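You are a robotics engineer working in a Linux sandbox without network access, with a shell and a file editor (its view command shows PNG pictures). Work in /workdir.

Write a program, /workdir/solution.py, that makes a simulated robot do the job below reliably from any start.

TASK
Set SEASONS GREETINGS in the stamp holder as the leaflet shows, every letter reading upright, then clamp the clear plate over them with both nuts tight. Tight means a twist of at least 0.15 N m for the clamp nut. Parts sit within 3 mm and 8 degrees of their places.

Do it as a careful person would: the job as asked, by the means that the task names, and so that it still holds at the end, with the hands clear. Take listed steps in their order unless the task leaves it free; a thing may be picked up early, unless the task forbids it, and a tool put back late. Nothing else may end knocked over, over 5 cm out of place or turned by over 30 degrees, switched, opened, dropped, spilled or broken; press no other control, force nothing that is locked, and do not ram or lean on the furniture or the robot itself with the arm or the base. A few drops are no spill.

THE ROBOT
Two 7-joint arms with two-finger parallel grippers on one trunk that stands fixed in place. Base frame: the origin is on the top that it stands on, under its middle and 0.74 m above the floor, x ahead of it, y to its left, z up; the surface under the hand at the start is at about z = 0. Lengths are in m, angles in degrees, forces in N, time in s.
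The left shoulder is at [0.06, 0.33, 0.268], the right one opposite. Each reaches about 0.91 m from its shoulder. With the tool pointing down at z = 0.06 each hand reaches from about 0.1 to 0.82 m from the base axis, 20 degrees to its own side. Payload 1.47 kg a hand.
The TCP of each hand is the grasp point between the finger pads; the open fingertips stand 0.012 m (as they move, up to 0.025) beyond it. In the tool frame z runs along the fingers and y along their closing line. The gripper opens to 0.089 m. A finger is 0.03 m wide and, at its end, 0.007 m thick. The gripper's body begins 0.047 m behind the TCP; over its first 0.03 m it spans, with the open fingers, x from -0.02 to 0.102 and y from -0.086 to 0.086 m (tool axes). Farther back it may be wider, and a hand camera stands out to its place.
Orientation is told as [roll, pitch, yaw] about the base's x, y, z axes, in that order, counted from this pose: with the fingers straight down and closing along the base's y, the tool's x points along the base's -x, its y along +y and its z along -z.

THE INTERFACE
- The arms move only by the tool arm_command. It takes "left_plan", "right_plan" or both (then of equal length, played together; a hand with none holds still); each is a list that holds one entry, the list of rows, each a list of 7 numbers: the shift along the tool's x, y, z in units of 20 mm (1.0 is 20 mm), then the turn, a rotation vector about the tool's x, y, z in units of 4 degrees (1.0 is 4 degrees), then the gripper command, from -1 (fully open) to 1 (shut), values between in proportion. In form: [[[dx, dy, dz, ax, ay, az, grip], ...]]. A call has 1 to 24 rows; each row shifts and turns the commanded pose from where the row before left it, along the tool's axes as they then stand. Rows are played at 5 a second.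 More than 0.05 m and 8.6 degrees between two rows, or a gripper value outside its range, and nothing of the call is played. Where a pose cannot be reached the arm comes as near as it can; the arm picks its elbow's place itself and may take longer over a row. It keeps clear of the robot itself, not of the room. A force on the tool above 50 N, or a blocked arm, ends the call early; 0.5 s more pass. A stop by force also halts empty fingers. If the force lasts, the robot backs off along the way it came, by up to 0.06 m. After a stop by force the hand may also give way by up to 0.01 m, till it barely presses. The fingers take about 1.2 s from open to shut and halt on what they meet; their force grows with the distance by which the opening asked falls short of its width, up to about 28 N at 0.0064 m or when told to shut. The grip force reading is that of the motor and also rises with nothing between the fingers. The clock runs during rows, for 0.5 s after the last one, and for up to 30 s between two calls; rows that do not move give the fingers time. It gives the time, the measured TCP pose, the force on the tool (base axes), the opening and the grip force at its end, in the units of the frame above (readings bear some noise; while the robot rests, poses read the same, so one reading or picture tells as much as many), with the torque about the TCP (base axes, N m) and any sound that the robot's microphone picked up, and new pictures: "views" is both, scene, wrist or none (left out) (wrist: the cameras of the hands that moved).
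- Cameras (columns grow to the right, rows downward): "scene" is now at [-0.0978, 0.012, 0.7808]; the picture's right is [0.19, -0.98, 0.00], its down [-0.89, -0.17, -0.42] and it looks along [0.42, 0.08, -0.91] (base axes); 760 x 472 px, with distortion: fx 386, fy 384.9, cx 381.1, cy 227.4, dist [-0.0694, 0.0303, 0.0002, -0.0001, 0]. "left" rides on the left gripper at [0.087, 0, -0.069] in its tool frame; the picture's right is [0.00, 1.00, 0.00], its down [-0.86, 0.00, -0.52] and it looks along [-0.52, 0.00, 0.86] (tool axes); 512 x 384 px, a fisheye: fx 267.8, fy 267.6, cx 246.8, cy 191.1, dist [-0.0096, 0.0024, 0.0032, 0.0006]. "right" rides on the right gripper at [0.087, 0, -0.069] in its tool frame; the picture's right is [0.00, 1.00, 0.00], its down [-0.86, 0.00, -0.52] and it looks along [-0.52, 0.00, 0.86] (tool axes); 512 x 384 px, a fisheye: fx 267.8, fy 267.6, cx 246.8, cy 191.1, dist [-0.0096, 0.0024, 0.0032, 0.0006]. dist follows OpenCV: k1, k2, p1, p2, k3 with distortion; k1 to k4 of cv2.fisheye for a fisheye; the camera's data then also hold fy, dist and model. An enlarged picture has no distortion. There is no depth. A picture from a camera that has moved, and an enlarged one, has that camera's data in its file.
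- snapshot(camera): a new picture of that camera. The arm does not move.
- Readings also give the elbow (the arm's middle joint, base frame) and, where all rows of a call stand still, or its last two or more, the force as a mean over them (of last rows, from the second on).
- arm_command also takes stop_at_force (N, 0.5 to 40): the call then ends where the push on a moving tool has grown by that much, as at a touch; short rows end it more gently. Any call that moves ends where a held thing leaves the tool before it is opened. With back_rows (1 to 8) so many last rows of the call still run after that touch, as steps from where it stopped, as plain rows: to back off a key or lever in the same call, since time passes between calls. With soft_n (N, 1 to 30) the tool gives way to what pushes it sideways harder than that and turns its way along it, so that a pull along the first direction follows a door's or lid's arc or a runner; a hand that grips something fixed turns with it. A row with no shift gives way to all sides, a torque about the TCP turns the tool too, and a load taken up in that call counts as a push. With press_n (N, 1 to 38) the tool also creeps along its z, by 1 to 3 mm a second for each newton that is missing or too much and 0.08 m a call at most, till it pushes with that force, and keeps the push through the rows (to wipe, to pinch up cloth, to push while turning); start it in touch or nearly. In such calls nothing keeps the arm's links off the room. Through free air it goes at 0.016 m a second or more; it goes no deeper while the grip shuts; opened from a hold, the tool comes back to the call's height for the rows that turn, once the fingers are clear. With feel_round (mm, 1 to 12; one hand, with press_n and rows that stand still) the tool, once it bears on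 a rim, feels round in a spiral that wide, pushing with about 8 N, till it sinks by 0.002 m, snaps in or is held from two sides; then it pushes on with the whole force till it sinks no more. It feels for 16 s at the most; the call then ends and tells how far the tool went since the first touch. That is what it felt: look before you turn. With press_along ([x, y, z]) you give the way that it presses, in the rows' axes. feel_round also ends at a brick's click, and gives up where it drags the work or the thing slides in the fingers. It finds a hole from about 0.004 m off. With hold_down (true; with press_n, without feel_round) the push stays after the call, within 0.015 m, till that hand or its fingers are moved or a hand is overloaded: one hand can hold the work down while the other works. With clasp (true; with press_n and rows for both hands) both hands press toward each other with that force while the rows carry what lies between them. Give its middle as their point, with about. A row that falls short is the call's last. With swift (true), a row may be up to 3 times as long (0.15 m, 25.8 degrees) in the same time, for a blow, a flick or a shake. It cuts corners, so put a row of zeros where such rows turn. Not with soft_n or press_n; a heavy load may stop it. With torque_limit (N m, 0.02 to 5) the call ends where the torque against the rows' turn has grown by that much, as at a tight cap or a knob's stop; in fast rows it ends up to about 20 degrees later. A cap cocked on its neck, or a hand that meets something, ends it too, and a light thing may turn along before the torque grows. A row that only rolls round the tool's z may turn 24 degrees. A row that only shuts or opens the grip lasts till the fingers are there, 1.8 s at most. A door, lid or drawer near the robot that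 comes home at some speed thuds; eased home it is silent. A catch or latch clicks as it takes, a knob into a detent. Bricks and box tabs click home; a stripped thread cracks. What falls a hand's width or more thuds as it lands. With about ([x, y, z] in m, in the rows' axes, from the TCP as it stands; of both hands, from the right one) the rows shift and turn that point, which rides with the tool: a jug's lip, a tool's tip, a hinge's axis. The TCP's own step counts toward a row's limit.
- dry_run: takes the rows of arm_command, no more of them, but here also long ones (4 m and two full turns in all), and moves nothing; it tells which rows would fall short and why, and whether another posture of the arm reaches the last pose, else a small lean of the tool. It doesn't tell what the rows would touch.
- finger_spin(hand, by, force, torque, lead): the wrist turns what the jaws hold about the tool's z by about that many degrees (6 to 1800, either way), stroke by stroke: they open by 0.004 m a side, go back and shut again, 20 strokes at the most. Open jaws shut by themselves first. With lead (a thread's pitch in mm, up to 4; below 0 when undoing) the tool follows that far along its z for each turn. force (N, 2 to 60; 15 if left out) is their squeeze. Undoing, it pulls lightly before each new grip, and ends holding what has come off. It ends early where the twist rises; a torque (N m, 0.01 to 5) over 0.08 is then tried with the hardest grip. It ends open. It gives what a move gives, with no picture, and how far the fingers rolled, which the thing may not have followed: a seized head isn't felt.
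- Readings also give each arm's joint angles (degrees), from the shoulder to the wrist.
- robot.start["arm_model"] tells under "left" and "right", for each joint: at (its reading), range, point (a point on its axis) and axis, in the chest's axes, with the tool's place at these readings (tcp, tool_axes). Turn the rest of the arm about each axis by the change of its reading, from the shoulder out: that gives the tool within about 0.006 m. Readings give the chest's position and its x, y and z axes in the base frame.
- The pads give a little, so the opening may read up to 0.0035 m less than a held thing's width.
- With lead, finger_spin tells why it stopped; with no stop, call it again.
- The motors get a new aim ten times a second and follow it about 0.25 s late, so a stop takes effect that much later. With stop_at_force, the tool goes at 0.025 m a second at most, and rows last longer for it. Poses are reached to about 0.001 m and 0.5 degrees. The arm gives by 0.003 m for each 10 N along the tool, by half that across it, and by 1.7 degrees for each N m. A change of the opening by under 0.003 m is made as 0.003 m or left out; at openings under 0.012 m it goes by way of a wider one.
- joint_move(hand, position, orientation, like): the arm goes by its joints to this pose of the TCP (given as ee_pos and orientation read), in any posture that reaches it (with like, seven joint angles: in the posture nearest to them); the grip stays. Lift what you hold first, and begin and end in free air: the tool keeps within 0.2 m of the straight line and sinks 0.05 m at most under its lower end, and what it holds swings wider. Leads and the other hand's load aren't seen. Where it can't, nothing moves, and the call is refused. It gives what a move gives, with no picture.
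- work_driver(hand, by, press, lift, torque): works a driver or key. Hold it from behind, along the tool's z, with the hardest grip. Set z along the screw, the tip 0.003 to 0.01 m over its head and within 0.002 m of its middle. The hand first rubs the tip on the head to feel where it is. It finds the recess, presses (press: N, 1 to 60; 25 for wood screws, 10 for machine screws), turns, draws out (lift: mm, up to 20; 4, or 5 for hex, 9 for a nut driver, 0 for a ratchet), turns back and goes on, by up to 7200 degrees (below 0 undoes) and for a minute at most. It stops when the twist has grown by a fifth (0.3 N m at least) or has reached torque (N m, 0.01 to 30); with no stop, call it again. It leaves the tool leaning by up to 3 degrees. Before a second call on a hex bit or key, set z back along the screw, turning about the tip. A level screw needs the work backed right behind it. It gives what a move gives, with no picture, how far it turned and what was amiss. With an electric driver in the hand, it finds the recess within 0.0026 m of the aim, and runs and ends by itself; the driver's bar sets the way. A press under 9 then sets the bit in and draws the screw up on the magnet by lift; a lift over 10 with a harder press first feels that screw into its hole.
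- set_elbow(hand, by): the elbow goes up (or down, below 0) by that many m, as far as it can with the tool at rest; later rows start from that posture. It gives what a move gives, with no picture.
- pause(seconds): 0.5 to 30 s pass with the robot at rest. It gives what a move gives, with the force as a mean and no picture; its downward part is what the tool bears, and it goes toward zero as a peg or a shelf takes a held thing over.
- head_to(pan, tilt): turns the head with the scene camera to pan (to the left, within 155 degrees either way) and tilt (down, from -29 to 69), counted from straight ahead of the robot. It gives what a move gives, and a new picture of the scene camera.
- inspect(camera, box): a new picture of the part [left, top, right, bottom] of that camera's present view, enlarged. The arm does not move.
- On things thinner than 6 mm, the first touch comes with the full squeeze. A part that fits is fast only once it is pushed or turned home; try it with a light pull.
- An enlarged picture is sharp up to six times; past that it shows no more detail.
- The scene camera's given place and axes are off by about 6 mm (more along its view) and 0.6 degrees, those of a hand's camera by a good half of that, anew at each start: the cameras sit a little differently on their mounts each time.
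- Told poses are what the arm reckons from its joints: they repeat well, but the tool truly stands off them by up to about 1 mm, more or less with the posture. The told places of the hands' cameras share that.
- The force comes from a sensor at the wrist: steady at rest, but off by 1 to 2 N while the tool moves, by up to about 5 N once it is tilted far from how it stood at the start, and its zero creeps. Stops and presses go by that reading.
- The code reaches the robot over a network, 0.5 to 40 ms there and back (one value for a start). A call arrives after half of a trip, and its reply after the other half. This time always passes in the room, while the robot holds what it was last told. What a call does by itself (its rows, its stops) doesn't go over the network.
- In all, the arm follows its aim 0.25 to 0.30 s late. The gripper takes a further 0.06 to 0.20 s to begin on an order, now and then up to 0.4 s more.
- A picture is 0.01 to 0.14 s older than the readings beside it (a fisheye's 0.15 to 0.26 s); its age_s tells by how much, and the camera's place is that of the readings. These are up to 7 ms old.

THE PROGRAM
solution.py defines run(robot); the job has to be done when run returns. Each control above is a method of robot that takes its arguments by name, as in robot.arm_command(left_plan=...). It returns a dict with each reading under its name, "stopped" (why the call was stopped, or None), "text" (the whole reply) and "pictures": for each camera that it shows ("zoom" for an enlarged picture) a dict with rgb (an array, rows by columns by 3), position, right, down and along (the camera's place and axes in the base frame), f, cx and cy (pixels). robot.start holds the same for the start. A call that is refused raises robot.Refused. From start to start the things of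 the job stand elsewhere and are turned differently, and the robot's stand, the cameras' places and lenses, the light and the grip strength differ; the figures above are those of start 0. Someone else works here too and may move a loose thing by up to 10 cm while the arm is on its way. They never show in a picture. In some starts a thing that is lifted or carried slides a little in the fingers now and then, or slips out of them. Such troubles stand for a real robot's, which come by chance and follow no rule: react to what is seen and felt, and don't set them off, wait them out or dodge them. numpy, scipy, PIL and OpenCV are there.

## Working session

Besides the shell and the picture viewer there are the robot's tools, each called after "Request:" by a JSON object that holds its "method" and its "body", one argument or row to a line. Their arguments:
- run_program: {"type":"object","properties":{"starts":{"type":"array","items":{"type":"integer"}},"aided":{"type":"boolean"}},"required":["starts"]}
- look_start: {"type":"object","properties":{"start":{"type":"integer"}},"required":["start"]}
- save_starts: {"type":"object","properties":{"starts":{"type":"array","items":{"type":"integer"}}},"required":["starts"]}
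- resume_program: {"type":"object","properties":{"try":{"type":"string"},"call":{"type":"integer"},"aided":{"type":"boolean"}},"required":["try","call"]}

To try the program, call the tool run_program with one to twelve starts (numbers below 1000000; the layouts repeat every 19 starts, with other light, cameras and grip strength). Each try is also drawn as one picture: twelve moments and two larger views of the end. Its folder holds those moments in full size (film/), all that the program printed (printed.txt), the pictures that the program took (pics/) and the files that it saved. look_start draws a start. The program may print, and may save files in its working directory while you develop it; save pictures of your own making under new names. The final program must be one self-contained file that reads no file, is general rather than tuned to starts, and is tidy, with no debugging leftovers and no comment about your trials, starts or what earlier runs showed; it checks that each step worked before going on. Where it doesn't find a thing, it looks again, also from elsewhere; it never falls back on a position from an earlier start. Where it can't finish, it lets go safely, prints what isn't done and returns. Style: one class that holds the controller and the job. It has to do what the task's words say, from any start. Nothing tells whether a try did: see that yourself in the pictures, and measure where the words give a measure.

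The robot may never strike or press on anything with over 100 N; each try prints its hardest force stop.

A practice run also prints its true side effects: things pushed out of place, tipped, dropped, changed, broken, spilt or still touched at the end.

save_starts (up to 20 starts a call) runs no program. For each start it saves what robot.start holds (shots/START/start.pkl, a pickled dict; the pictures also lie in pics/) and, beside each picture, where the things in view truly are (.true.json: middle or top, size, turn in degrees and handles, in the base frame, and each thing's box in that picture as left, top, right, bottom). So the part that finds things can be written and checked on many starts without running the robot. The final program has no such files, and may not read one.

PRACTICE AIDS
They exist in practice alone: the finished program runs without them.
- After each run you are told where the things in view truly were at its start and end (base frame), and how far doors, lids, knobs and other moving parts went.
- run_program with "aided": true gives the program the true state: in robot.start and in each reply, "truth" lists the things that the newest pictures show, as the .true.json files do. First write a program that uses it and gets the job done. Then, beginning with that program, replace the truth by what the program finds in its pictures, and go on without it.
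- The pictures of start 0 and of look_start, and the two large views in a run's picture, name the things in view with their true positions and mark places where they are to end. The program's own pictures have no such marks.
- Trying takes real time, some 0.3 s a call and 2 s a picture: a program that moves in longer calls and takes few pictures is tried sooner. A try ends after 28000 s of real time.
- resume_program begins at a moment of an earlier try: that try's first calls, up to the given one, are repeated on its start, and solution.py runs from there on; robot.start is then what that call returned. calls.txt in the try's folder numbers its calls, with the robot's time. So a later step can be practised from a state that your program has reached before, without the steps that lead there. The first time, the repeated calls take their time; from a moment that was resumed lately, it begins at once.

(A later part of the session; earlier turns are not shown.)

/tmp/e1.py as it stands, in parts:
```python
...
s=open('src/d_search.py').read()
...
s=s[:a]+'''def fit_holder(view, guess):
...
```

View /workdir/runs/059_start178/film.png

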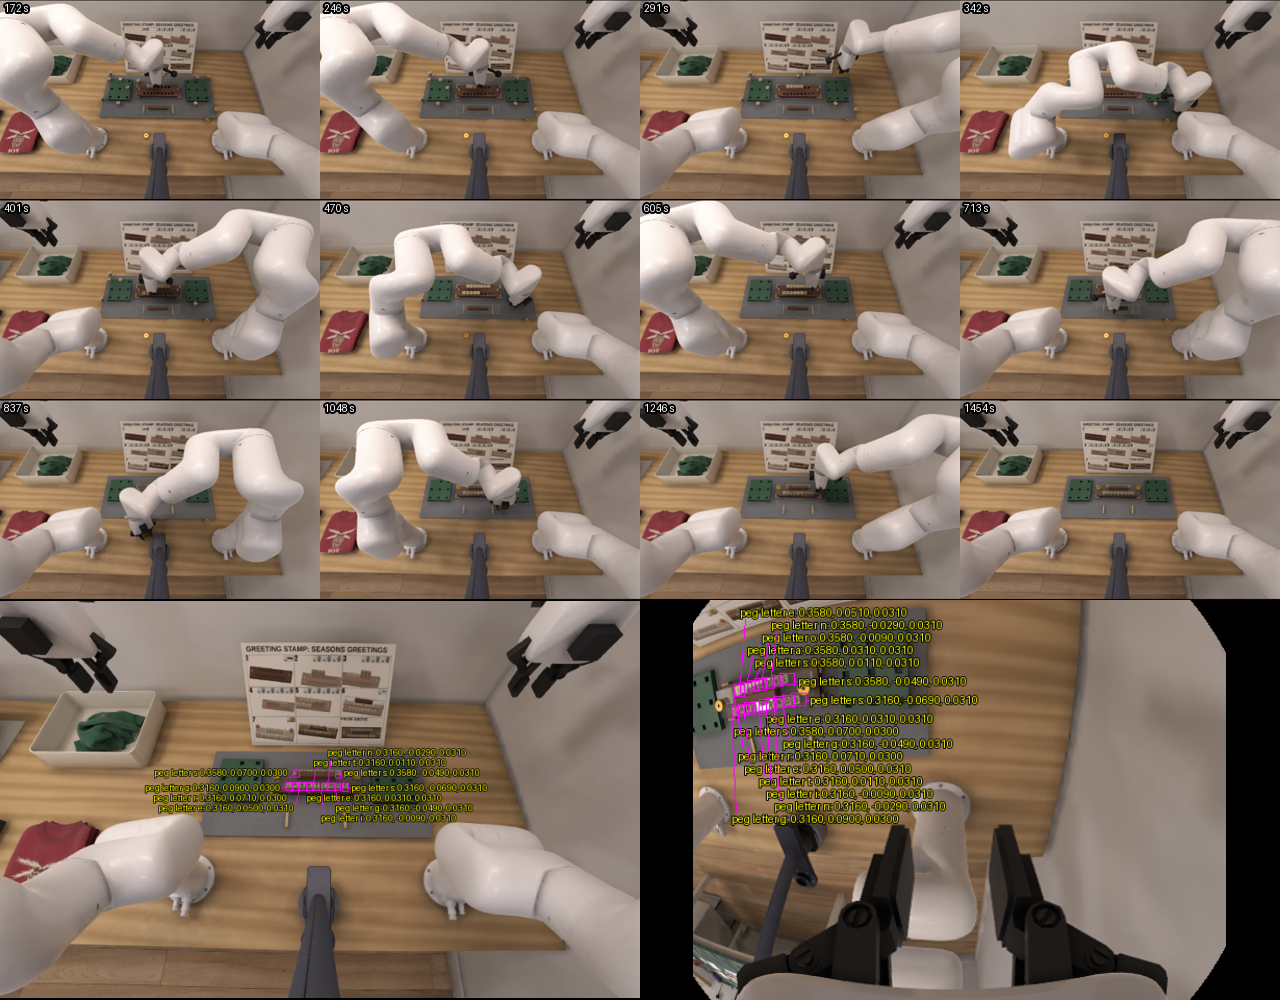

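Request:
{"method": "run_program", "body": {
  "starts": [190,191,192,193,194,195,196,197,198,199,200,201]
}}

```text
start 190: the program ran to its end; ended at 1244 s after 487 calls; force stops 0; side effects: none; picture: runs/060_start190/film.png
truly, at the start (base frame, m): peg letter s middle [0.399, 0.128, 0.028], turned -3.0 degrees; peg letter e middle [0.293, 0.307, 0.028], turned 159.0 degrees; peg letter a middle [0.233, -0.286, 0.028], turned 174.0 degrees; peg letter s middle [0.405, 0.187, 0.032], turned -90.0 degrees; peg letter o middle [0.306, -0.309, 0.028], turned 4.0 degrees; peg letter n middle [0.442, -0.265, 0.028], turned 29.0 degrees; peg letter s middle [0.445, -0.21, 0.028], turned -90.0 degrees; peg letter g middle [0.231, 0.303, 0.028], turned -90.0 degrees; peg letter r middle [0.423, -0.043, 0.028], turned 175.0 degrees; peg letter e middle [0.374, -0.301, 0.028], turned -45.0 degrees; peg letter e middle [0.371, 0.329, 0.028], turned -65.0 degrees; peg letter t middle [0.405, 0.235, 0.032], turned 180.0 degrees; peg letter i middle [0.259, -0.03, 0.028], turned -91.0 degrees; peg letter n middle [0.441, 0.272, 0.028], turned 37.0 degrees; peg letter g middle [0.254, -0.151, 0.028], turned -65.0 degrees; peg letter s middle [0.28, -0.101, 0.028], turned -173.0 degrees
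truly, at the end (base frame, m): peg letter s middle [0.36, 0.009, 0.03], turned -90.0 degrees; peg letter e middle [0.361, 0.05, 0.031], turned -90.0 degrees; peg letter a middle [0.361, 0.03, 0.031], turned -90.0 degrees; peg letter s middle [0.319, -0.07, 0.03], turned -90.0 degrees; peg letter o middle [0.36, -0.01, 0.031], turned -90.0 degrees; peg letter n middle [0.36, -0.03, 0.031], turned 90.0 degrees; peg letter s middle [0.36, 0.07, 0.031], turned -90.0 degrees; peg letter g middle [0.319, -0.05, 0.031], turned -90.0 degrees; peg letter r middle [0.318, 0.07, 0.031], turned -90.0 degrees; peg letter e middle [0.318, 0.03, 0.031], turned -90.0 degrees; peg letter e middle [0.319, 0.05, 0.031], turned -90.0 degrees; peg letter t middle [0.319, 0.01, 0.031], turned -90.0 degrees; peg letter i middle [0.319, -0.01, 0.031], turned -90.0 degrees; peg letter n middle [0.319, -0.03, 0.031], turned 90.0 degrees; peg letter g middle [0.318, 0.089, 0.031], turned -90.0 degrees; peg letter s middle [0.36, -0.05, 0.031], turned -90.0 degrees
Trouble: the left hand was stopped on its way
The letters are set and the plate is clamped.

start 191: the program ran to its end; ended at 1250 s after 516 calls; force stops 0; side effects: none; picture: runs/060_start191/film.png
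truly, at the start (base frame, m): peg letter s middle [0.483, 0.151, 0.028], turned 27.0 degrees; peg letter e middle [0.4, 0.285, 0.032], turned 0.0 degrees; peg letter a middle [0.42, -0.24, 0.028], turned 21.0 degrees; peg letter s middle [0.49, 0.27, 0.028], turned 171.0 degrees; peg letter o middle [0.305, -0.161, 0.028], turned -170.0 degrees; peg letter n middle [0.483, -0.205, 0.028], turned 45.0 degrees; peg letter s middle [0.316, -0.116, 0.028], turned 144.0 degrees; peg letter g middle [0.421, 0.363, 0.028], turned -41.0 degrees; peg letter r middle [0.486, -0.014, 0.028], turned 115.0 degrees; peg letter e middle [0.563, -0.183, 0.008], turned -39.0 degrees; peg letter e middle [0.549, 0.364, 0.008], turned -30.0 degrees; peg letter t middle [0.349, 0.357, 0.028], turned -11.0 degrees; peg letter i middle [0.473, 0.033, 0.028], turned 99.0 degrees; peg letter n middle [0.258, 0.371, 0.028], turned 53.0 degrees; peg letter g middle [0.256, -0.252, 0.028], turned -157.0 degrees; peg letter s middle [0.455, -0.117, 0.032], turned -90.0 degrees
truly, at the end (base frame, m): peg letter s middle [0.411, 0.06, 0.03], turned -90.0 degrees; peg letter e middle [0.411, 0.1, 0.031], turned -90.0 degrees; peg letter a middle [0.411, 0.08, 0.031], turned -90.0 degrees; peg letter s middle [0.411, 0.12, 0.03], turned -90.0 degrees; peg letter o middle [0.411, 0.04, 0.031], turned -90.0 degrees; peg letter n middle [0.411, 0.02, 0.031], turned 90.0 degrees; peg letter s middle [0.369, -0.019, 0.031], turned -91.0 degrees; peg letter g middle [0.369, 0.0, 0.031], turned -90.0 degrees; peg letter r middle [0.37, 0.12, 0.03], turned -90.0 degrees; peg letter e middle [0.369, 0.08, 0.03], turned -90.0 degrees; peg letter e middle [0.37, 0.1, 0.03], turned -90.0 degrees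; peg letter t middle [0.369, 0.06, 0.03], turned -90.0 degrees; peg letter i middle [0.369, 0.04, 0.03], turned 90.0 degrees; peg letter n middle [0.369, 0.021, 0.03], turned 90.0 degrees; peg letter g middle [0.37, 0.14, 0.03], turned -90.0 degrees; peg letter s middle [0.41, 0.001, 0.031], turned -90.0 degrees
Trouble: the left hand was stopped on its way
The letters are set and the plate is clamped.

start 192: the program ran to its end; ended at 1263 s after 504 calls; force stops 0; side effects: none; picture: runs/060_start192/film.png
truly, at the start (base frame, m): peg letter s middle [0.453, 0.094, 0.028], turned -58.0 degrees; peg letter e middle [0.264, 0.252, 0.028], turned 59.0 degrees; peg letter a middle [0.302, -0.32, 0.028], turned 105.0 degrees; peg letter s middle [0.523, 0.088, 0.008], turned -67.0 degrees; peg letter o middle [0.258, -0.341, 0.028], turned -153.0 degrees; peg letter n middle [0.425, -0.348, 0.028], turned 89.0 degrees; peg letter s middle [0.5, -0.216, 0.028], turned -68.0 degrees; peg letter g middle [0.463, 0.265, 0.018], turned 107.0 degrees; peg letter r middle [0.483, 0.03, 0.028], turned -120.0 degrees; peg letter e middle [0.385, -0.359, 0.028], turned -18.0 degrees; peg letter e middle [0.376, 0.266, 0.028], turned 52.0 degrees; peg letter t middle [0.307, 0.207, 0.028], turned 77.0 degrees; peg letter i middle [0.474, -0.034, 0.028], turned -125.0 degrees; peg letter n middle [0.508, 0.21, 0.028], turned 45.0 degrees; peg letter g middle [0.348, -0.354, 0.028], turned 140.0 degrees; peg letter s middle [0.465, -0.18, 0.028], turned 51.0 degrees
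truly, at the end (base frame, m): peg letter s middle [0.411, -0.04, 0.03], turned -90.0 degrees; peg letter e middle [0.369, 0.0, 0.03], turned -90.0 degrees; peg letter a middle [0.411, -0.02, 0.031], turned -90.0 degrees; peg letter s middle [0.369, -0.12, 0.031], turned -90.0 degrees; peg letter o middle [0.411, -0.06, 0.031], turned -90.0 degrees; peg letter n middle [0.411, -0.08, 0.031], turned 90.0 degrees; peg letter s middle [0.411, -0.1, 0.031], turned -90.0 degrees; peg letter g middle [0.369, -0.1, 0.03], turned -90.0 degrees; peg letter r middle [0.37, 0.02, 0.03], turned -90.0 degrees; peg letter e middle [0.369, -0.02, 0.03], turned -90.0 degrees; peg letter e middle [0.411, 0.0, 0.031], turned -90.0 degrees; peg letter t middle [0.369, -0.04, 0.03], turned -90.0 degrees; peg letter i middle [0.369, -0.06, 0.03], turned -90.0 degrees; peg letter n middle [0.369, -0.08, 0.03], turned 90.0 degrees; peg letter g middle [0.369, 0.04, 0.03], turned -90.0 degrees; peg letter s middle [0.411, 0.02, 0.03], turned -90.0 degrees
The letters are set and the plate is clamped.

start 193: the program ran to its end; ended at 1131 s after 473 calls; force stops 0; side effects: none; picture: runs/060_start193/film.png
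truly, at the start (base frame, m): peg letter s middle [0.488, 0.245, 0.028], turned 148.0 degrees; peg letter e middle [0.265, 0.341, 0.028], turned -69.0 degrees; peg letter a middle [0.249, -0.232, 0.028], turned -17.0 degrees; peg letter s middle [0.478, 0.136, 0.028], turned 50.0 degrees; peg letter o middle [0.406, -0.254, 0.028], turned 91.0 degrees; peg letter n middle [0.316, -0.185, 0.028], turned -91.0 degrees; peg letter s middle [0.5, -0.083, 0.028], turned -108.0 degrees; peg letter g middle [0.3, 0.208, 0.028], turned 120.0 degrees; peg letter r middle [0.503, 0.028, 0.028], turned 91.0 degrees; peg letter e middle [0.4, -0.213, 0.032], turned 0.0 degrees; peg letter e middle [0.268, 0.415, 0.008], turned 108.0 degrees; peg letter t middle [0.419, 0.374, 0.028], turned -39.0 degrees; peg letter i middle [0.326, 0.103, 0.028], turned 166.0 degrees; peg letter n middle [0.509, 0.364, 0.028], turned -86.0 degrees; peg letter g middle [0.337, -0.249, 0.028], turned 118.0 degrees; peg letter s middle [0.487, -0.121, 0.028], turned 44.0 degrees
truly, at the end (base frame, m): peg letter s middle [0.411, 0.12, 0.03], turned -90.0 degrees; peg letter e middle [0.411, 0.1, 0.031], turned -90.0 degrees; peg letter a middle [0.411, 0.08, 0.031], turned -90.0 degrees; peg letter s middle [0.411, 0.06, 0.03], turned -90.0 degrees; peg letter o middle [0.411, 0.04, 0.03], turned 90.0 degrees; peg letter n middle [0.411, 0.02, 0.03], turned -90.0 degrees; peg letter s middle [0.41, 0.0, 0.03], turned -90.0 degrees; peg letter g middle [0.369, 0.14, 0.031], turned -90.0 degrees; peg letter r middle [0.369, 0.12, 0.03], turned -90.0 degrees; peg letter e middle [0.369, 0.1, 0.03], turned -90.0 degrees; peg letter e middle [0.369, 0.08, 0.03], turned -90.0 degrees; peg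 letter t middle [0.369, 0.06, 0.03], turned -90.0 degrees; peg letter i middle [0.369, 0.04, 0.03], turned -90.0 degrees; peg letter n middle [0.369, 0.02, 0.03], turned -90.0 degrees; peg letter g middle [0.369, 0.0, 0.03], turned -90.0 degrees; peg letter s middle [0.369, -0.02, 0.03], turned -90.0 degrees
The letters are set and the plate is clamped.

start 194: the program ran to its end; ended at 1180 s after 477 calls; force stops 0; side effects: none; picture: runs/060_start194/film.png
truly, at the start (base frame, m): peg letter s middle [0.315, -0.164, 0.028], turned 97.0 degrees; peg letter e middle [0.496, 0.201, 0.028], turned 93.0 degrees; peg letter a middle [0.4, -0.265, 0.032], turned -90.0 degrees; peg letter s middle [0.476, 0.11, 0.028], turned -178.0 degrees; peg letter o middle [0.31, -0.311, 0.028], turned -55.0 degrees; peg letter n middle [0.489, -0.33, 0.028], turned -95.0 degrees; peg letter s middle [0.307, -0.233, 0.028], turned 54.0 degrees; peg letter g middle [0.484, 0.328, 0.008], turned -95.0 degrees; peg letter r middle [0.487, 0.031, 0.028], turned 24.0 degrees; peg letter e middle [0.4, -0.313, 0.032], turned 0.0 degrees; peg letter e middle [0.37, 0.268, 0.028], turned -83.0 degrees; peg letter t middle [0.428, 0.259, 0.028], turned -19.0 degrees; peg letter i middle [0.308, -0.081, 0.028], turned -13.0 degrees; peg letter n middle [0.307, 0.259, 0.028], turned -27.0 degrees; peg letter g middle [0.446, -0.352, 0.028], turned -140.0 degrees; peg letter s middle [0.501, -0.252, 0.028], turned -148.0 degrees
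truly, at the end (base frame, m): peg letter s middle [0.411, -0.1, 0.03], turned -90.0 degrees; peg letter e middle [0.411, 0.0, 0.03], turned -90.0 degrees; peg letter a middle [0.411, -0.02, 0.03], turned -90.0 degrees; peg letter s middle [0.411, -0.04, 0.03], turned -90.0 degrees; peg letter o middle [0.411, -0.06, 0.03], turned -90.0 degrees; peg letter n middle [0.411, -0.08, 0.031], turned -90.0 degrees; peg letter s middle [0.411, 0.019, 0.03], turned -90.0 degrees; peg letter g middle [0.369, -0.1, 0.031], turned -90.0 degrees; peg letter r middle [0.369, 0.02, 0.03], turned -90.0 degrees; peg letter e middle [0.369, -0.02, 0.03], turned -90.0 degrees; peg letter e middle [0.369, 0.0, 0.03], turned -90.0 degrees; peg letter t middle [0.369, -0.04, 0.03], turned -90.0 degrees; peg letter i middle [0.369, -0.06, 0.03], turned -90.0 degrees; peg letter n middle [0.369, -0.08, 0.03], turned -90.0 degrees; peg letter g middle [0.369, 0.04, 0.03], turned -90.0 degrees; peg letter s middle [0.369, -0.12, 0.031], turned -90.0 degrees
Trouble: the peg is not between the fingers
The letters are set and the plate is clamped.

start 195: the program ran to its end; ended at 1252 s after 504 calls; force stops 0; side effects: none; picture: runs/060_start195/film.png
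truly, at the start (base frame, m): peg letter s middle [0.444, 0.179, 0.028], turned 127.0 degrees; peg letter e middle [0.251, 0.155, 0.028], turned -63.0 degrees; peg letter a middle [0.503, -0.243, 0.018], turned -144.0 degrees; peg letter s middle [0.4, 0.143, 0.028], turned -3.0 degrees; peg letter o middle [0.265, -0.256, 0.028], turned 122.0 degrees; peg letter n middle [0.354, -0.242, 0.028], turned 128.0 degrees; peg letter s middle [0.42, 0.019, 0.028], turned 93.0 degrees; peg letter g middle [0.323, 0.37, 0.028], turned 50.0 degrees; peg letter r middle [0.458, 0.276, 0.028], turned -105.0 degrees; peg letter e middle [0.253, 0.051, 0.028], turned -25.0 degrees; peg letter e middle [0.244, 0.359, 0.028], turned -107.0 degrees; peg letter t middle [0.458, 0.374, 0.028], turned 40.0 degrees; peg letter i middle [0.295, -0.117, 0.032], turned -90.0 degrees; peg letter n middle [0.414, 0.358, 0.028], turned -19.0 degrees; peg letter g middle [0.199, -0.248, 0.028], turned 94.0 degrees; peg letter s middle [0.451, -0.008, 0.028], turned 72.0 degrees
truly, at the end (base frame, m): peg letter s middle [0.361, 0.121, 0.03], turned -90.0 degrees; peg letter e middle [0.361, 0.101, 0.031], turned -90.0 degrees; peg letter a middle [0.361, 0.081, 0.031], turned -90.0 degrees; peg letter s middle [0.319, -0.02, 0.03], turned -90.0 degrees; peg letter o middle [0.361, 0.041, 0.031], turned 90.0 degrees; peg letter n middle [0.361, 0.02, 0.03], turned 89.0 degrees; peg letter s middle [0.361, 0.061, 0.031], turned -90.0 degrees; peg letter g middle [0.319, 0.001, 0.03], turned -90.0 degrees; peg letter r middle [0.32, 0.121, 0.03], turned -90.0 degrees; peg letter e middle [0.319, 0.101, 0.03], turned -90.0 degrees; peg letter e middle [0.319, 0.081, 0.03], turned -90.0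 degrees; peg letter t middle [0.319, 0.061, 0.03], turned -90.0 degrees; peg letter i middle [0.319, 0.041, 0.03], turned -90.0 degrees; peg letter n middle [0.319, 0.021, 0.03], turned -92.0 degrees; peg letter g middle [0.319, 0.141, 0.03], turned -90.0 degrees; peg letter s middle [0.361, 0.0, 0.03], turned -90.0 degrees
Trouble: the left hand was stopped on its way
The letters are set and the plate is clamped.

start 196: the program ran to its end; ended at 1195 s after 486 calls; force stops 0; side effects: none; picture: runs/060_start196/film.png
truly, at the start (base frame, m): peg letter s middle [0.485, 0.152, 0.028], turned 163.0 degrees; peg letter e middle [0.4, 0.235, 0.032], turned 0.0 degrees; peg letter a middle [0.434, -0.309, 0.028], turned -72.0 degrees; peg letter s middle [0.324, -0.016, 0.028], turned -145.0 degrees; peg letter o middle [0.314, -0.232, 0.028], turned -27.0 degrees; peg letter n middle [0.274, -0.27, 0.028], turned 84.0 degrees; peg letter s middle [0.312, -0.099, 0.028], turned 162.0 degrees; peg letter g middle [0.27, 0.329, 0.028], turned 24.0 degrees; peg letter r middle [0.501, 0.105, 0.028], turned 147.0 degrees; peg letter e middle [0.279, -0.302, 0.028], turned -20.0 degrees; peg letter e middle [0.382, 0.314, 0.028], turned 92.0 degrees; peg letter t middle [0.57, 0.293, 0.018], turned -19.0 degrees; peg letter i middle [0.483, 0.017, 0.028], turned 68.0 degrees; peg letter n middle [0.234, 0.31, 0.028], turned 47.0 degrees; peg letter g middle [0.5, -0.247, 0.028], turned 98.0 degrees; peg letter s middle [0.322, 0.034, 0.028], turned 48.0 degrees
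truly, at the end (base frame, m): peg letter s middle [0.368, -0.069, 0.03], turned -90.0 degrees; peg letter e middle [0.411, 0.05, 0.03], turned -90.0 degrees; peg letter a middle [0.41, 0.03, 0.031], turned -90.0 degrees; peg letter s middle [0.41, -0.049, 0.031], turned -90.0 degrees; peg letter o middle [0.41, -0.009, 0.031], turned 90.0 degrees; peg letter n middle [0.41, -0.03, 0.031], turned -90.0 degrees; peg letter s middle [0.411, 0.071, 0.031], turned -90.0 degrees; peg letter g middle [0.369, -0.049, 0.03], turned -90.0 degrees; peg letter r middle [0.368, 0.071, 0.03], turned -90.0 degrees; peg letter e middle [0.368, 0.031, 0.03], turned -90.0 degrees; peg letter e middle [0.369, 0.051, 0.03], turned -90.0 degrees; peg letter t middle [0.369, 0.011, 0.03], turned -90.0 degrees; peg letter i middle [0.369, -0.01, 0.03], turned 90.0 degrees; peg letter n middle [0.368, -0.03, 0.03], turned -90.0 degrees; peg letter g middle [0.368, 0.09, 0.03], turned -90.0 degrees; peg letter s middle [0.41, 0.01, 0.031], turned -90.0 degrees
Trouble: a nut is not where it was seen
The letters are set and the plate is clamped.

start 197: the program ran to its end; ended at 1222 s after 469 calls; force stops 0; side effects: none; picture: runs/060_start197/film.png
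truly, at the start (base frame, m): peg letter s middle [0.401, 0.129, 0.028], turned -106.0 degrees; peg letter e middle [0.41, 0.306, 0.028], turned -81.0 degrees; peg letter a middle [0.252, -0.256, 0.028], turned -147.0 degrees; peg letter s middle [0.455, 0.221, 0.028], turned -92.0 degrees; peg letter o middle [0.438, -0.291, 0.028], turned 31.0 degrees; peg letter n middle [0.428, -0.223, 0.028], turned 100.0 degrees; peg letter s middle [0.441, 0.013, 0.028], turned 136.0 degrees; peg letter g middle [0.458, 0.309, 0.028], turned -153.0 degrees; peg letter r middle [0.35, 0.187, 0.032], turned -90.0 degrees; peg letter e middle [0.392, -0.294, 0.028], turned 132.0 degrees; peg letter e middle [0.252, 0.23, 0.028], turned 100.0 degrees; peg letter t middle [0.405, 0.235, 0.032], turned -180.0 degrees; peg letter i middle [0.257, -0.194, 0.028], turned 34.0 degrees; peg letter n middle [0.279, 0.329, 0.028], turned -119.0 degrees; peg letter g middle [0.223, -0.303, 0.028], turned -18.0 degrees; peg letter s middle [0.475, -0.022, 0.019], turned 90.0 degrees
truly, at the end (base frame, m): peg letter s middle [0.36, -0.05, 0.03], turned -90.0 degrees; peg letter e middle [0.319, 0.05, 0.03], turned -90.0 degrees; peg letter a middle [0.361, 0.03, 0.031], turned -90.0 degrees; peg letter s middle [0.361, 0.07, 0.03], turned -90.0 degrees; peg letter o middle [0.36, -0.01, 0.031], turned 90.0 degrees; peg letter n middle [0.361, -0.03, 0.031], turned 90.0 degrees; peg letter s middle [0.361, 0.01, 0.031], turned -90.0 degrees; peg letter g middle [0.319, -0.05, 0.03], turned -90.0 degrees; peg letter r middle [0.319, 0.07, 0.03], turned -90.0 degrees; peg letter e middle [0.319, 0.03, 0.03], turned -90.0 degrees; peg letter e middle [0.361, 0.05, 0.03], turned -90.0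 degrees; peg letter t middle [0.319, 0.01, 0.03], turned -90.0 degrees; peg letter i middle [0.319, -0.01, 0.03], turned 90.0 degrees; peg letter n middle [0.319, -0.03, 0.03], turned -90.0 degrees; peg letter g middle [0.319, 0.09, 0.03], turned -90.0 degrees; peg letter s middle [0.319, -0.07, 0.03], turned -90.0 degrees
The letters are set and the plate is clamped.

start 198: the program ran to its end; ended at 1140 s after 450 calls; force stops 0; side effects: none; picture: runs/060_start198/film.png
truly, at the start (base frame, m): peg letter s middle [0.499, 0.086, 0.028], turned -31.0 degrees; peg letter e middle [0.233, 0.345, 0.028], turned -88.0 degrees; peg letter a middle [0.402, -0.251, 0.028], turned -77.0 degrees; peg letter s middle [0.494, 0.174, 0.028], turned -115.0 degrees; peg letter o middle [0.264, -0.232, 0.028], turned -165.0 degrees; peg letter n middle [0.471, -0.25, 0.028], turned 44.0 degrees; peg letter s middle [0.318, 0.136, 0.028], turned -158.0 degrees; peg letter g middle [0.506, 0.298, 0.028], turned -127.0 degrees; peg letter r middle [0.32, 0.198, 0.028], turned 82.0 degrees; peg letter e middle [0.361, -0.244, 0.028], turned -36.0 degrees; peg letter e middle [0.352, 0.356, 0.028], turned 71.0 degrees; peg letter t middle [0.492, 0.367, 0.028], turned 176.0 degrees; peg letter i middle [0.527, 0.136, 0.016], turned 4.0 degrees; peg letter n middle [0.377, 0.433, 0.008], turned -159.0 degrees; peg letter g middle [0.502, -0.161, 0.028], turned -20.0 degrees; peg letter s middle [0.307, -0.125, 0.028], turned 157.0 degrees
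truly, at the end (base frame, m): peg letter s middle [0.411, 0.06, 0.03], turned -90.0 degrees; peg letter e middle [0.369, 0.1, 0.03], turned -90.0 degrees; peg letter a middle [0.411, 0.08, 0.031], turned -90.0 degrees; peg letter s middle [0.369, -0.019, 0.03], turned -90.0 degrees; peg letter o middle [0.411, 0.04, 0.031], turned -90.0 degrees; peg letter n middle [0.411, 0.02, 0.031], turned 90.0 degrees; peg letter s middle [0.411, 0.0, 0.031], turned -90.0 degrees; peg letter g middle [0.369, 0.001, 0.03], turned -90.0 degrees; peg letter r middle [0.369, 0.12, 0.03], turned -90.0 degrees; peg letter e middle [0.369, 0.08, 0.03], turned -90.0 degrees; peg letter e middle [0.411, 0.1, 0.031], turned -90.0 degrees; peg letter t middle [0.369, 0.06, 0.03], turned -90.0 degrees; peg letter i middle [0.369, 0.04, 0.03], turned 90.0 degrees; peg letter n middle [0.369, 0.021, 0.03], turned 90.0 degrees; peg letter g middle [0.37, 0.14, 0.03], turned -90.0 degrees; peg letter s middle [0.411, 0.12, 0.031], turned -90.0 degrees
The letters are set and the plate is clamped.

start 199: the program ran to its end; ended at 1224 s after 506 calls; force stops 0; side effects: none; picture: runs/060_start199/film.png
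truly, at the start (base frame, m): peg letter s middle [0.308, 0.24, 0.028], turned -168.0 degrees; peg letter e middle [0.446, 0.357, 0.028], turned -69.0 degrees; peg letter a middle [0.473, -0.296, 0.008], turned -100.0 degrees; peg letter s middle [0.503, 0.193, 0.028], turned -113.0 degrees; peg letter o middle [0.547, -0.206, 0.008], turned -136.0 degrees; peg letter n middle [0.303, -0.147, 0.028], turned -174.0 degrees; peg letter s middle [0.509, -0.071, 0.028], turned 48.0 degrees; peg letter g middle [0.312, 0.355, 0.028], turned 153.0 degrees; peg letter r middle [0.454, 0.144, 0.028], turned -104.0 degrees; peg letter e middle [0.362, -0.258, 0.028], turned 78.0 degrees; peg letter e middle [0.352, 0.379, 0.028], turned 149.0 degrees; peg letter t middle [0.502, 0.369, 0.028], turned 6.0 degrees; peg letter i middle [0.501, -0.141, 0.028], turned 67.0 degrees; peg letter n middle [0.506, 0.286, 0.028], turned 119.0 degrees; peg letter g middle [0.304, -0.313, 0.008], turned 53.0 degrees; peg letter s middle [0.311, -0.116, 0.028], turned 88.0 degrees
truly, at the end (base frame, m): peg letter s middle [0.411, 0.12, 0.03], turned -90.0 degrees; peg letter e middle [0.411, 0.1, 0.031], turned -90.0 degrees; peg letter a middle [0.411, 0.08, 0.031], turned -89.0 degrees; peg letter s middle [0.411, 0.059, 0.031], turned -90.0 degrees; peg letter o middle [0.411, 0.04, 0.03], turned -90.0 degrees; peg letter n middle [0.411, 0.019, 0.03], turned -90.0 degrees; peg letter s middle [0.41, 0.0, 0.03], turned -91.0 degrees; peg letter g middle [0.369, 0.14, 0.03], turned -90.0 degrees; peg letter r middle [0.369, 0.12, 0.03], turned -90.0 degrees; peg letter e middle [0.369, 0.08, 0.03], turned -90.0 degrees; peg letter e middle [0.369, 0.1, 0.03], turned -90.0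 degrees; peg letter t middle [0.369, 0.06, 0.03], turned -90.0 degrees; peg letter i middle [0.369, 0.04, 0.03], turned 90.0 degrees; peg letter n middle [0.369, 0.02, 0.03], turned 90.0 degrees; peg letter g middle [0.369, 0.0, 0.03], turned -90.0 degrees; peg letter s middle [0.369, -0.02, 0.03], turned -90.0 degrees
The letters are set and the plate is clamped.

start 200: the program ran to its end; ended at 1364 s after 537 calls; force stops 0; side effects: none; picture: runs/060_start200/film.png
truly, at the start (base frame, m): peg letter s middle [0.506, 0.25, 0.028], turned 75.0 degrees; peg letter e middle [0.299, 0.394, 0.028], turned -171.0 degrees; peg letter a middle [0.36, -0.197, 0.028], turned -38.0 degrees; peg letter s middle [0.455, 0.243, 0.028], turned 22.0 degrees; peg letter o middle [0.487, -0.17, 0.028], turned 51.0 degrees; peg letter n middle [0.416, -0.203, 0.028], turned -39.0 degrees; peg letter s middle [0.418, -0.041, 0.028], turned -17.0 degrees; peg letter g middle [0.371, 0.425, 0.028], turned -96.0 degrees; peg letter r middle [0.449, 0.201, 0.028], turned -78.0 degrees; peg letter e middle [0.283, -0.179, 0.028], turned -36.0 degrees; peg letter e middle [0.484, 0.408, 0.028], turned -15.0 degrees; peg letter t middle [0.455, 0.335, 0.032], turned -180.0 degrees; peg letter i middle [0.476, 0.053, 0.028], turned -41.0 degrees; peg letter n middle [0.301, 0.356, 0.028], turned -67.0 degrees; peg letter g middle [0.345, -0.115, 0.032], turned -90.0 degrees; peg letter s middle [0.503, 0.138, 0.028], turned -14.0 degrees
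truly, at the end (base frame, m): peg letter s middle [0.368, 0.03, 0.031], turned -90.0 degrees; peg letter e middle [0.369, 0.15, 0.031], turned -90.0 degrees; peg letter a middle [0.411, 0.13, 0.03], turned -90.0 degrees; peg letter s middle [0.411, 0.17, 0.03], turned -90.0 degrees; peg letter o middle [0.411, 0.09, 0.03], turned 90.0 degrees; peg letter n middle [0.411, 0.07, 0.03], turned -90.0 degrees; peg letter s middle [0.41, 0.05, 0.03], turned -90.0 degrees; peg letter g middle [0.368, 0.05, 0.031], turned -90.0 degrees; peg letter r middle [0.37, 0.17, 0.031], turned -90.0 degrees; peg letter e middle [0.369, 0.13, 0.031], turned -90.0 degrees; peg letter e middle [0.411, 0.15, 0.03], turned -90.0 degrees; peg letter t middle [0.369, 0.11, 0.031], turned -90.0 degrees; peg letter i middle [0.369, 0.09, 0.031], turned -90.0 degrees; peg letter n middle [0.369, 0.07, 0.031], turned -90.0 degrees; peg letter g middle [0.37, 0.19, 0.031], turned -90.0 degrees; peg letter s middle [0.411, 0.11, 0.03], turned -90.0 degrees
Trouble: no nut could be brought to its place
Trouble: no nut could be brought to its place
The letters are set and the plate is clamped.

start 201: the program ran to its end; ended at 1190 s after 474 calls; force stops 0; side effects: none; picture: runs/060_start201/film.png
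truly, at the start (base frame, m): peg letter s middle [0.453, 0.065, 0.028], turned -88.0 degrees; peg letter e middle [0.184, 0.295, 0.028], turned 5.0 degrees; peg letter a middle [0.35, -0.215, 0.032], turned -90.0 degrees; peg letter s middle [0.412, 0.139, 0.028], turned -119.0 degrees; peg letter o middle [0.441, -0.265, 0.028], turned 89.0 degrees; peg letter n middle [0.398, -0.295, 0.028], turned -148.0 degrees; peg letter s middle [0.455, -0.046, 0.028], turned 179.0 degrees; peg letter g middle [0.274, 0.316, 0.028], turned -10.0 degrees; peg letter r middle [0.408, -0.023, 0.028], turned 35.0 degrees; peg letter e middle [0.35, -0.263, 0.032], turned 0.0 degrees; peg letter e middle [0.394, 0.308, 0.028], turned 151.0 degrees; peg letter t middle [0.306, 0.322, 0.028], turned 165.0 degrees; peg letter i middle [0.269, -0.17, 0.028], turned -67.0 degrees; peg letter n middle [0.459, 0.232, 0.028], turned -155.0 degrees; peg letter g middle [0.254, -0.21, 0.028], turned -14.0 degrees; peg letter s middle [0.423, -0.095, 0.028], turned -141.0 degrees
truly, at the end (base frame, m): peg letter s middle [0.361, 0.01, 0.03], turned -90.0 degrees; peg letter e middle [0.319, 0.05, 0.03], turned -90.0 degrees; peg letter a middle [0.361, 0.03, 0.031], turned -90.0 degrees; peg letter s middle [0.361, 0.07, 0.03], turned -90.0 degrees; peg letter o middle [0.361, -0.01, 0.031], turned 90.0 degrees; peg letter n middle [0.361, -0.03, 0.031], turned -90.0 degrees; peg letter s middle [0.319, -0.07, 0.031], turned -90.0 degrees; peg letter g middle [0.319, 0.09, 0.03], turned -90.0 degrees; peg letter r middle [0.319, 0.07, 0.03], turned -90.0 degrees; peg letter e middle [0.319, 0.03, 0.03], turned -90.0 degrees; peg letter e middle [0.361, 0.05, 0.03], turned -90.0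 degrees; peg letter t middle [0.319, 0.01, 0.03], turned -90.0 degrees; peg letter i middle [0.319, -0.01, 0.03], turned -90.0 degrees; peg letter n middle [0.319, -0.03, 0.031], turned 90.0 degrees; peg letter g middle [0.319, -0.05, 0.031], turned -90.0 degrees; peg letter s middle [0.361, -0.05, 0.031], turned -90.0 degrees
The letters are set and the plate is clamped.
```

```bash
cd /workdir; cat dev/last.py dev/ev.py; python3 dev/last.py 060; for s in 190 191 195; do echo == $s; cat runs/060_start$s/printed.txt; ls runs/060_start$s | head; grep -v -E 's (arm_command|inspect|joint_move|finger_spin)$' runs/060_start$s/calls.txt | head -20; done
```

```text
# python3 dev/last.py RUNPREFIX -> scratch/a.png: last two close-ups of every try
import sys,glob,cv2,numpy as np
rows=[]
for d in sorted(glob.glob('/workdir/runs/%s_*'%sys.argv[1])):
    fs=sorted(glob.glob(d+'/pics/*_zoom.png'),key=lambda f:int(f.split('/')[-1].split('_')[0]))[-2:]
    for f in fs:
        im=cv2.imread(f); s=250/max(im.shape[:2]); im=cv2.resize(im,None,fx=s,fy=s,interpolation=cv2.INTER_AREA)
        c=np.zeros((250,250,3),np.uint8); c[:im.shape[0],:im.shape[1]]=im
        cv2.putText(c,d.split('start')[-1],(4,18),0,0.6,(0,255,255),2); rows.append(c)
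while len(rows)%6: rows.append(rows[0]*0)
cv2.imwrite('/workdir/scratch/a.png',np.vstack([np.hstack(rows[i:i+6]) for i in range(0,len(rows),6)]))
# python3 dev/ev.py RUN:call,call ... -> scratch/a.png  (pictures taken by those inspect calls of a final build)
import sys,glob,cv2,numpy as np
T=[]
for a in sys.argv[1:]:
    r,c=a.split(':'); d=glob.glob('/workdir/runs/%s*'%r)[0]
    ins=[int(l.split()[0]) for l in open(d+'/calls.txt') if l.split()[3]=='inspect']
    fs=sorted(glob.glob(d+'/pics/*_zoom.png'))
    for k in c.split(','):
        im=cv2.imread(fs[ins.index(int(k))]); s=300/max(im.shape[:2]); im=cv2.resize(im,None,fx=s,fy=s,interpolation=cv2.INTER_AREA)
        t=np.zeros((300,300,3),np.uint8); t[:im.shape[0],:im.shape[1]]=im
        cv2.putText(t,r[-3:]+' c'+k,(4,18),0,0.6,(0,255,255),2); T.append(t)
while len(T)%5: T.append(T[0]*0)
cv2.imwrite('/workdir/scratch/a.png',np.vstack([np.hstack(T[i:i+5]) for i in range(0,len(T),5)]))
== 190
Trouble: the left hand was stopped on its way
The letters are set and the plate is clamped.
calls.txt
film
film.png
pics
printed.txt
solution.py
3 9.0 s head_to
== 191
Trouble: the left hand was stopped on its way
The letters are set and the plate is clamped.
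calls.txt
film
film.png
pics
printed.txt
solution.py
5 11.5 s head_to
== 195
Trouble: the left hand was stopped on its way
The letters are set and the plate is clamped.
calls.txt
film
film.png
pics
printed.txt
solution.py
5 9.9 s head_to
```

View /workdir/scratch/a.png

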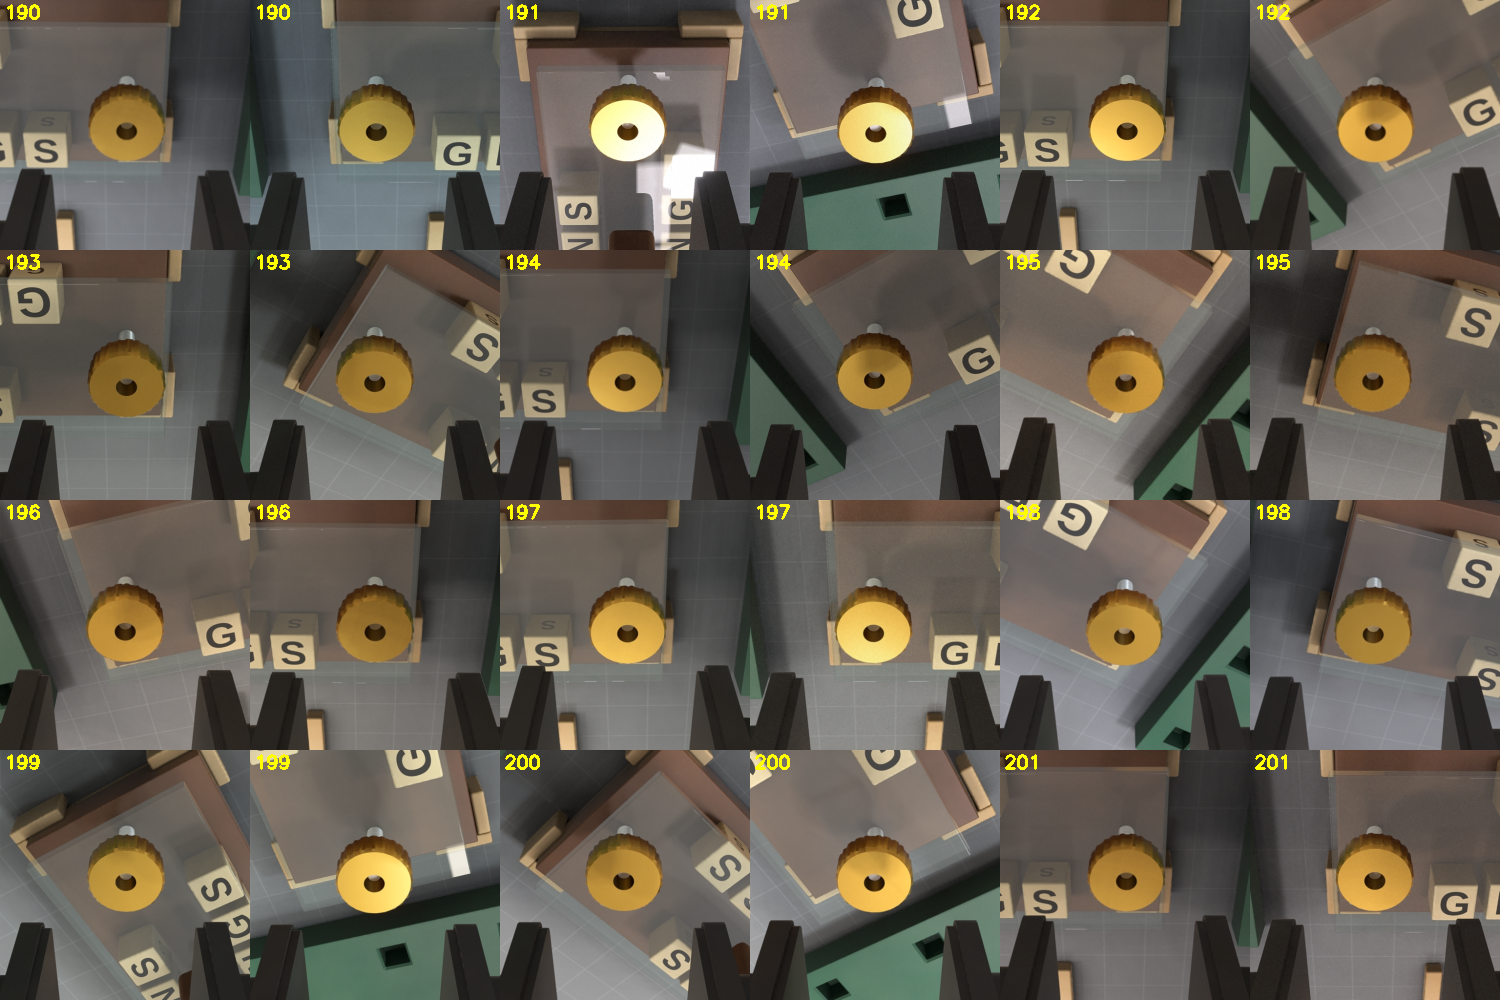

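```bash
cd /workdir && cat > dev/sur.py <<'EOF'
# python3 dev/sur.py RUN -> where surveys begin (runs of >=9 inspects), with the calls before them
import sys,glob
for d in sorted(glob.glob('/workdir/runs/%s*'%sys.argv[1])):
    L=[l.split() for l in open(d+'/calls.txt')]
    k=[i for i in range(1,len(L)-9) if all(x[3]=='inspect' for x in L[i:i+9]) and L[i-1][3]!='inspect']
    print(d.split('/')[-1],[L[i][0] for i in k])
    for i in k[1:]: print('    ',' '.join('%s:%s@%s'%(x[0],x[3][:3],x[1]) for x in L[max(i-13,0):i+1]))
EOF
python3 dev/sur.py 060; ls runs/060_start190/film | head -20
```

```text
060_start190 ['33', '267']
     254:ins@426.4 255:joi@429.9 256:joi@431.6 257:arm@432.6 258:ins@432.6 259:arm@435.7 260:arm@437.7 261:arm@438.8 262:arm@440.6 263:joi@442.2 264:arm@443.5 265:arm@444.9 266:joi@446.7 267:ins@446.7
060_start191 ['35', '75']
     62:joi@134.6 63:joi@137.6 64:joi@138.5 65:arm@139.5 66:ins@139.5 67:arm@141.6 68:arm@143.5 69:arm@144.7 70:arm@146.5 71:joi@148.1 72:arm@149.2 73:arm@150.6 74:joi@152.3 75:ins@152.3
060_start192 ['34']
060_start193 ['35']
060_start194 ['33', '255']
     242:arm@414.6 243:arm@416.0 244:ins@416.0 245:joi@420.0 246:arm@421.0 247:ins@421.0 248:arm@423.3 249:arm@425.3 250:arm@426.6 251:arm@428.5 252:arm@429.9 253:arm@431.3 254:joi@433.4 255:ins@433.4
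060_start195 ['35', '323']
     310:ins@518.6 311:joi@521.6 312:joi@523.1 313:arm@524.0 314:ins@524.0 315:arm@526.0 316:arm@527.9 317:arm@529.0 318:arm@530.8 319:joi@532.1 320:arm@533.5 321:arm@534.8 322:joi@536.4 323:ins@536.5
060_start196 ['33', '398']
     385:ins@679.0 386:arm@683.1 387:arm@684.7 388:arm@687.5 389:arm@689.1 390:arm@690.4 391:ins@690.5 392:joi@697.2 393:joi@699.2 394:arm@700.2 395:ins@700.2 396:arm@702.5 397:joi@704.6 398:ins@704.6
060_start197 ['33']
060_start198 ['35']
060_start199 ['35']
060_start200 ['39', '375']
     362:arm@652.0 363:arm@653.8 364:joi@655.5 365:arm@656.6 366:ins@656.7 367:arm@658.3 368:arm@660.0 369:fin@722.5 370:fin@785.6 371:arm@786.9 372:arm@788.2 373:ins@788.3 374:joi@792.8 375:ins@792.8
060_start201 ['33']
00_0s.png
01_36s.png
02_74s.png
03_129s.png
04_182s.png
05_257s.png
06_357s.png
07_506s.png
08_708s.png
09_872s.png
10_1068s.png
11_1244s.png
```

```bash
cd /workdir && cat > solution.py <<'EOF'
def run(robot):
    s = robot.start
    print(s["stopped"], s["left_gripper_width"], s["left_ft_force"], s["left_ee_pos"])
    print([l for l in s["text"].split("\n") if not l.startswith(("left_", "right_", "chest", "head"))])
EOF
python3 dev/ev.py 060_start190:258,267,272 060_start191:66,75,80 060_start195:314,323,328 060_start194:247,255,260 060_start196:395,398,403 060_start200:375,380
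```

```text
(no output)
```

Request:
{"method": "resume_program", "body": {
  "try": "060_start191",
  "call": 71
}}

```text
start 191: the program ran to its end; ended at 148 s after 0 calls; force stops 0; side effects: none; picture: runs/061_start191/film.png
truly, at the start (base frame, m): peg letter s middle [0.483, 0.151, 0.028], turned 27.0 degrees; peg letter e middle [0.4, 0.285, 0.032], turned 0.0 degrees; peg letter a middle [0.42, -0.24, 0.028], turned 21.0 degrees; peg letter s middle [0.49, 0.27, 0.028], turned 171.0 degrees; peg letter o middle [0.305, -0.161, 0.028], turned -170.0 degrees; peg letter n middle [0.483, -0.205, 0.028], turned 45.0 degrees; peg letter s middle [0.316, -0.116, 0.028], turned 144.0 degrees; peg letter g middle [0.421, 0.363, 0.028], turned -41.0 degrees; peg letter r middle [0.486, -0.014, 0.028], turned 115.0 degrees; peg letter e middle [0.563, -0.183, 0.008], turned -39.0 degrees; peg letter e middle [0.549, 0.364, 0.008], turned -30.0 degrees; peg letter t middle [0.349, 0.357, 0.028], turned -11.0 degrees; peg letter i middle [0.473, 0.033, 0.028], turned 99.0 degrees; peg letter n middle [0.258, 0.371, 0.028], turned 53.0 degrees; peg letter g middle [0.256, -0.252, 0.028], turned -157.0 degrees; peg letter s middle [0.455, -0.117, 0.032], turned -90.0 degrees
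truly, at the end (base frame, m): peg letter s middle [0.483, 0.151, 0.028], turned 27.0 degrees; peg letter e middle [0.406, 0.209, 0.028], turned -36.0 degrees; peg letter a middle [0.42, -0.24, 0.028], turned 21.0 degrees; peg letter s middle [0.411, 0.12, 0.031], turned -90.0 degrees; peg letter o middle [0.305, -0.161, 0.028], turned -170.0 degrees; peg letter n middle [0.483, -0.205, 0.028], turned 45.0 degrees; peg letter s middle [0.316, -0.116, 0.028], turned 144.0 degrees; peg letter g middle [0.421, 0.363, 0.028], turned -41.0 degrees; peg letter r middle [0.486, -0.014, 0.028], turned 115.0 degrees; peg letter e middle [0.563, -0.183, 0.008], turned -39.0 degrees; peg letter e middle [0.549, 0.364, 0.008], turned -30.0 degrees; peg letter t middle [0.349, 0.357, 0.028], turned -11.0 degrees; peg letter i middle [0.473, 0.033, 0.028], turned 99.0 degrees; peg letter n middle [0.258, 0.371, 0.028], turned 53.0 degrees; peg letter g middle [0.256, -0.252, 0.028], turned -157.0 degrees; peg letter s middle [0.455, -0.117, 0.032], turned -90.0 degrees
stopped (left hand): the held thing left the tool; the commanded pose is now the measured one 0.0 [-0.4, 0.1, -0.1] [0.4076, 0.1917, 0.1565]
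['clock: 148.1', 'heard: thud', 'stopped (left hand): the held thing left the tool; the commanded pose is now the measured one']
```

Request:
{"method": "resume_program", "body": {
  "try": "060_start190",
  "call": 263
}}

```text
start 190: the program ran to its end; ended at 442 s after 0 calls; force stops 0; side effects: none; picture: runs/062_start190/film.png
truly, at the start (base frame, m): peg letter s middle [0.399, 0.128, 0.028], turned -3.0 degrees; peg letter e middle [0.293, 0.307, 0.028], turned 159.0 degrees; peg letter a middle [0.233, -0.286, 0.028], turned 174.0 degrees; peg letter s middle [0.405, 0.187, 0.032], turned -90.0 degrees; peg letter o middle [0.306, -0.309, 0.028], turned 4.0 degrees; peg letter n middle [0.442, -0.265, 0.028], turned 29.0 degrees; peg letter s middle [0.445, -0.21, 0.028], turned -90.0 degrees; peg letter g middle [0.231, 0.303, 0.028], turned -90.0 degrees; peg letter r middle [0.423, -0.043, 0.028], turned 175.0 degrees; peg letter e middle [0.374, -0.301, 0.028], turned -45.0 degrees; peg letter e middle [0.371, 0.329, 0.028], turned -65.0 degrees; peg letter t middle [0.405, 0.235, 0.032], turned 180.0 degrees; peg letter i middle [0.259, -0.03, 0.028], turned -91.0 degrees; peg letter n middle [0.441, 0.272, 0.028], turned 37.0 degrees; peg letter g middle [0.254, -0.151, 0.028], turned -65.0 degrees; peg letter s middle [0.28, -0.101, 0.028], turned -173.0 degrees
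truly, at the end (base frame, m): peg letter s middle [0.36, 0.01, 0.031], turned -90.0 degrees; peg letter e middle [0.361, 0.051, 0.031], turned -90.0 degrees; peg letter a middle [0.361, 0.031, 0.031], turned -90.0 degrees; peg letter s middle [0.405, 0.187, 0.032], turned -90.0 degrees; peg letter o middle [0.36, -0.01, 0.031], turned -90.0 degrees; peg letter n middle [0.361, -0.029, 0.031], turned 90.0 degrees; peg letter s middle [0.36, 0.071, 0.031], turned -90.0 degrees; peg letter g middle [0.231, 0.303, 0.028], turned -90.0 degrees; peg letter r middle [0.318, 0.071, 0.031], turned -90.0 degrees; peg letter e middle [0.319, 0.031, 0.031], turned -90.0 degrees; peg letter e middle [0.319, 0.05, 0.031], turned -90.0 degrees; peg letter t middle [0.319, 0.01, 0.031], turned -90.0 degrees; peg letter i middle [0.319, -0.009, 0.031], turned -90.0 degrees; peg letter n middle [0.439, 0.215, 0.028], turned 14.0 degrees; peg letter g middle [0.318, 0.09, 0.031], turned -90.0 degrees; peg letter s middle [0.36, -0.05, 0.031], turned -90.0 degrees
stopped (left hand): the held thing left the tool; the commanded pose is now the measured one 0.0 [0.3, -2.6, -0.8] [0.4348, 0.164, 0.1269]
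['clock: 442.2', 'stopped (left hand): the held thing left the tool; the commanded pose is now the measured one']
```

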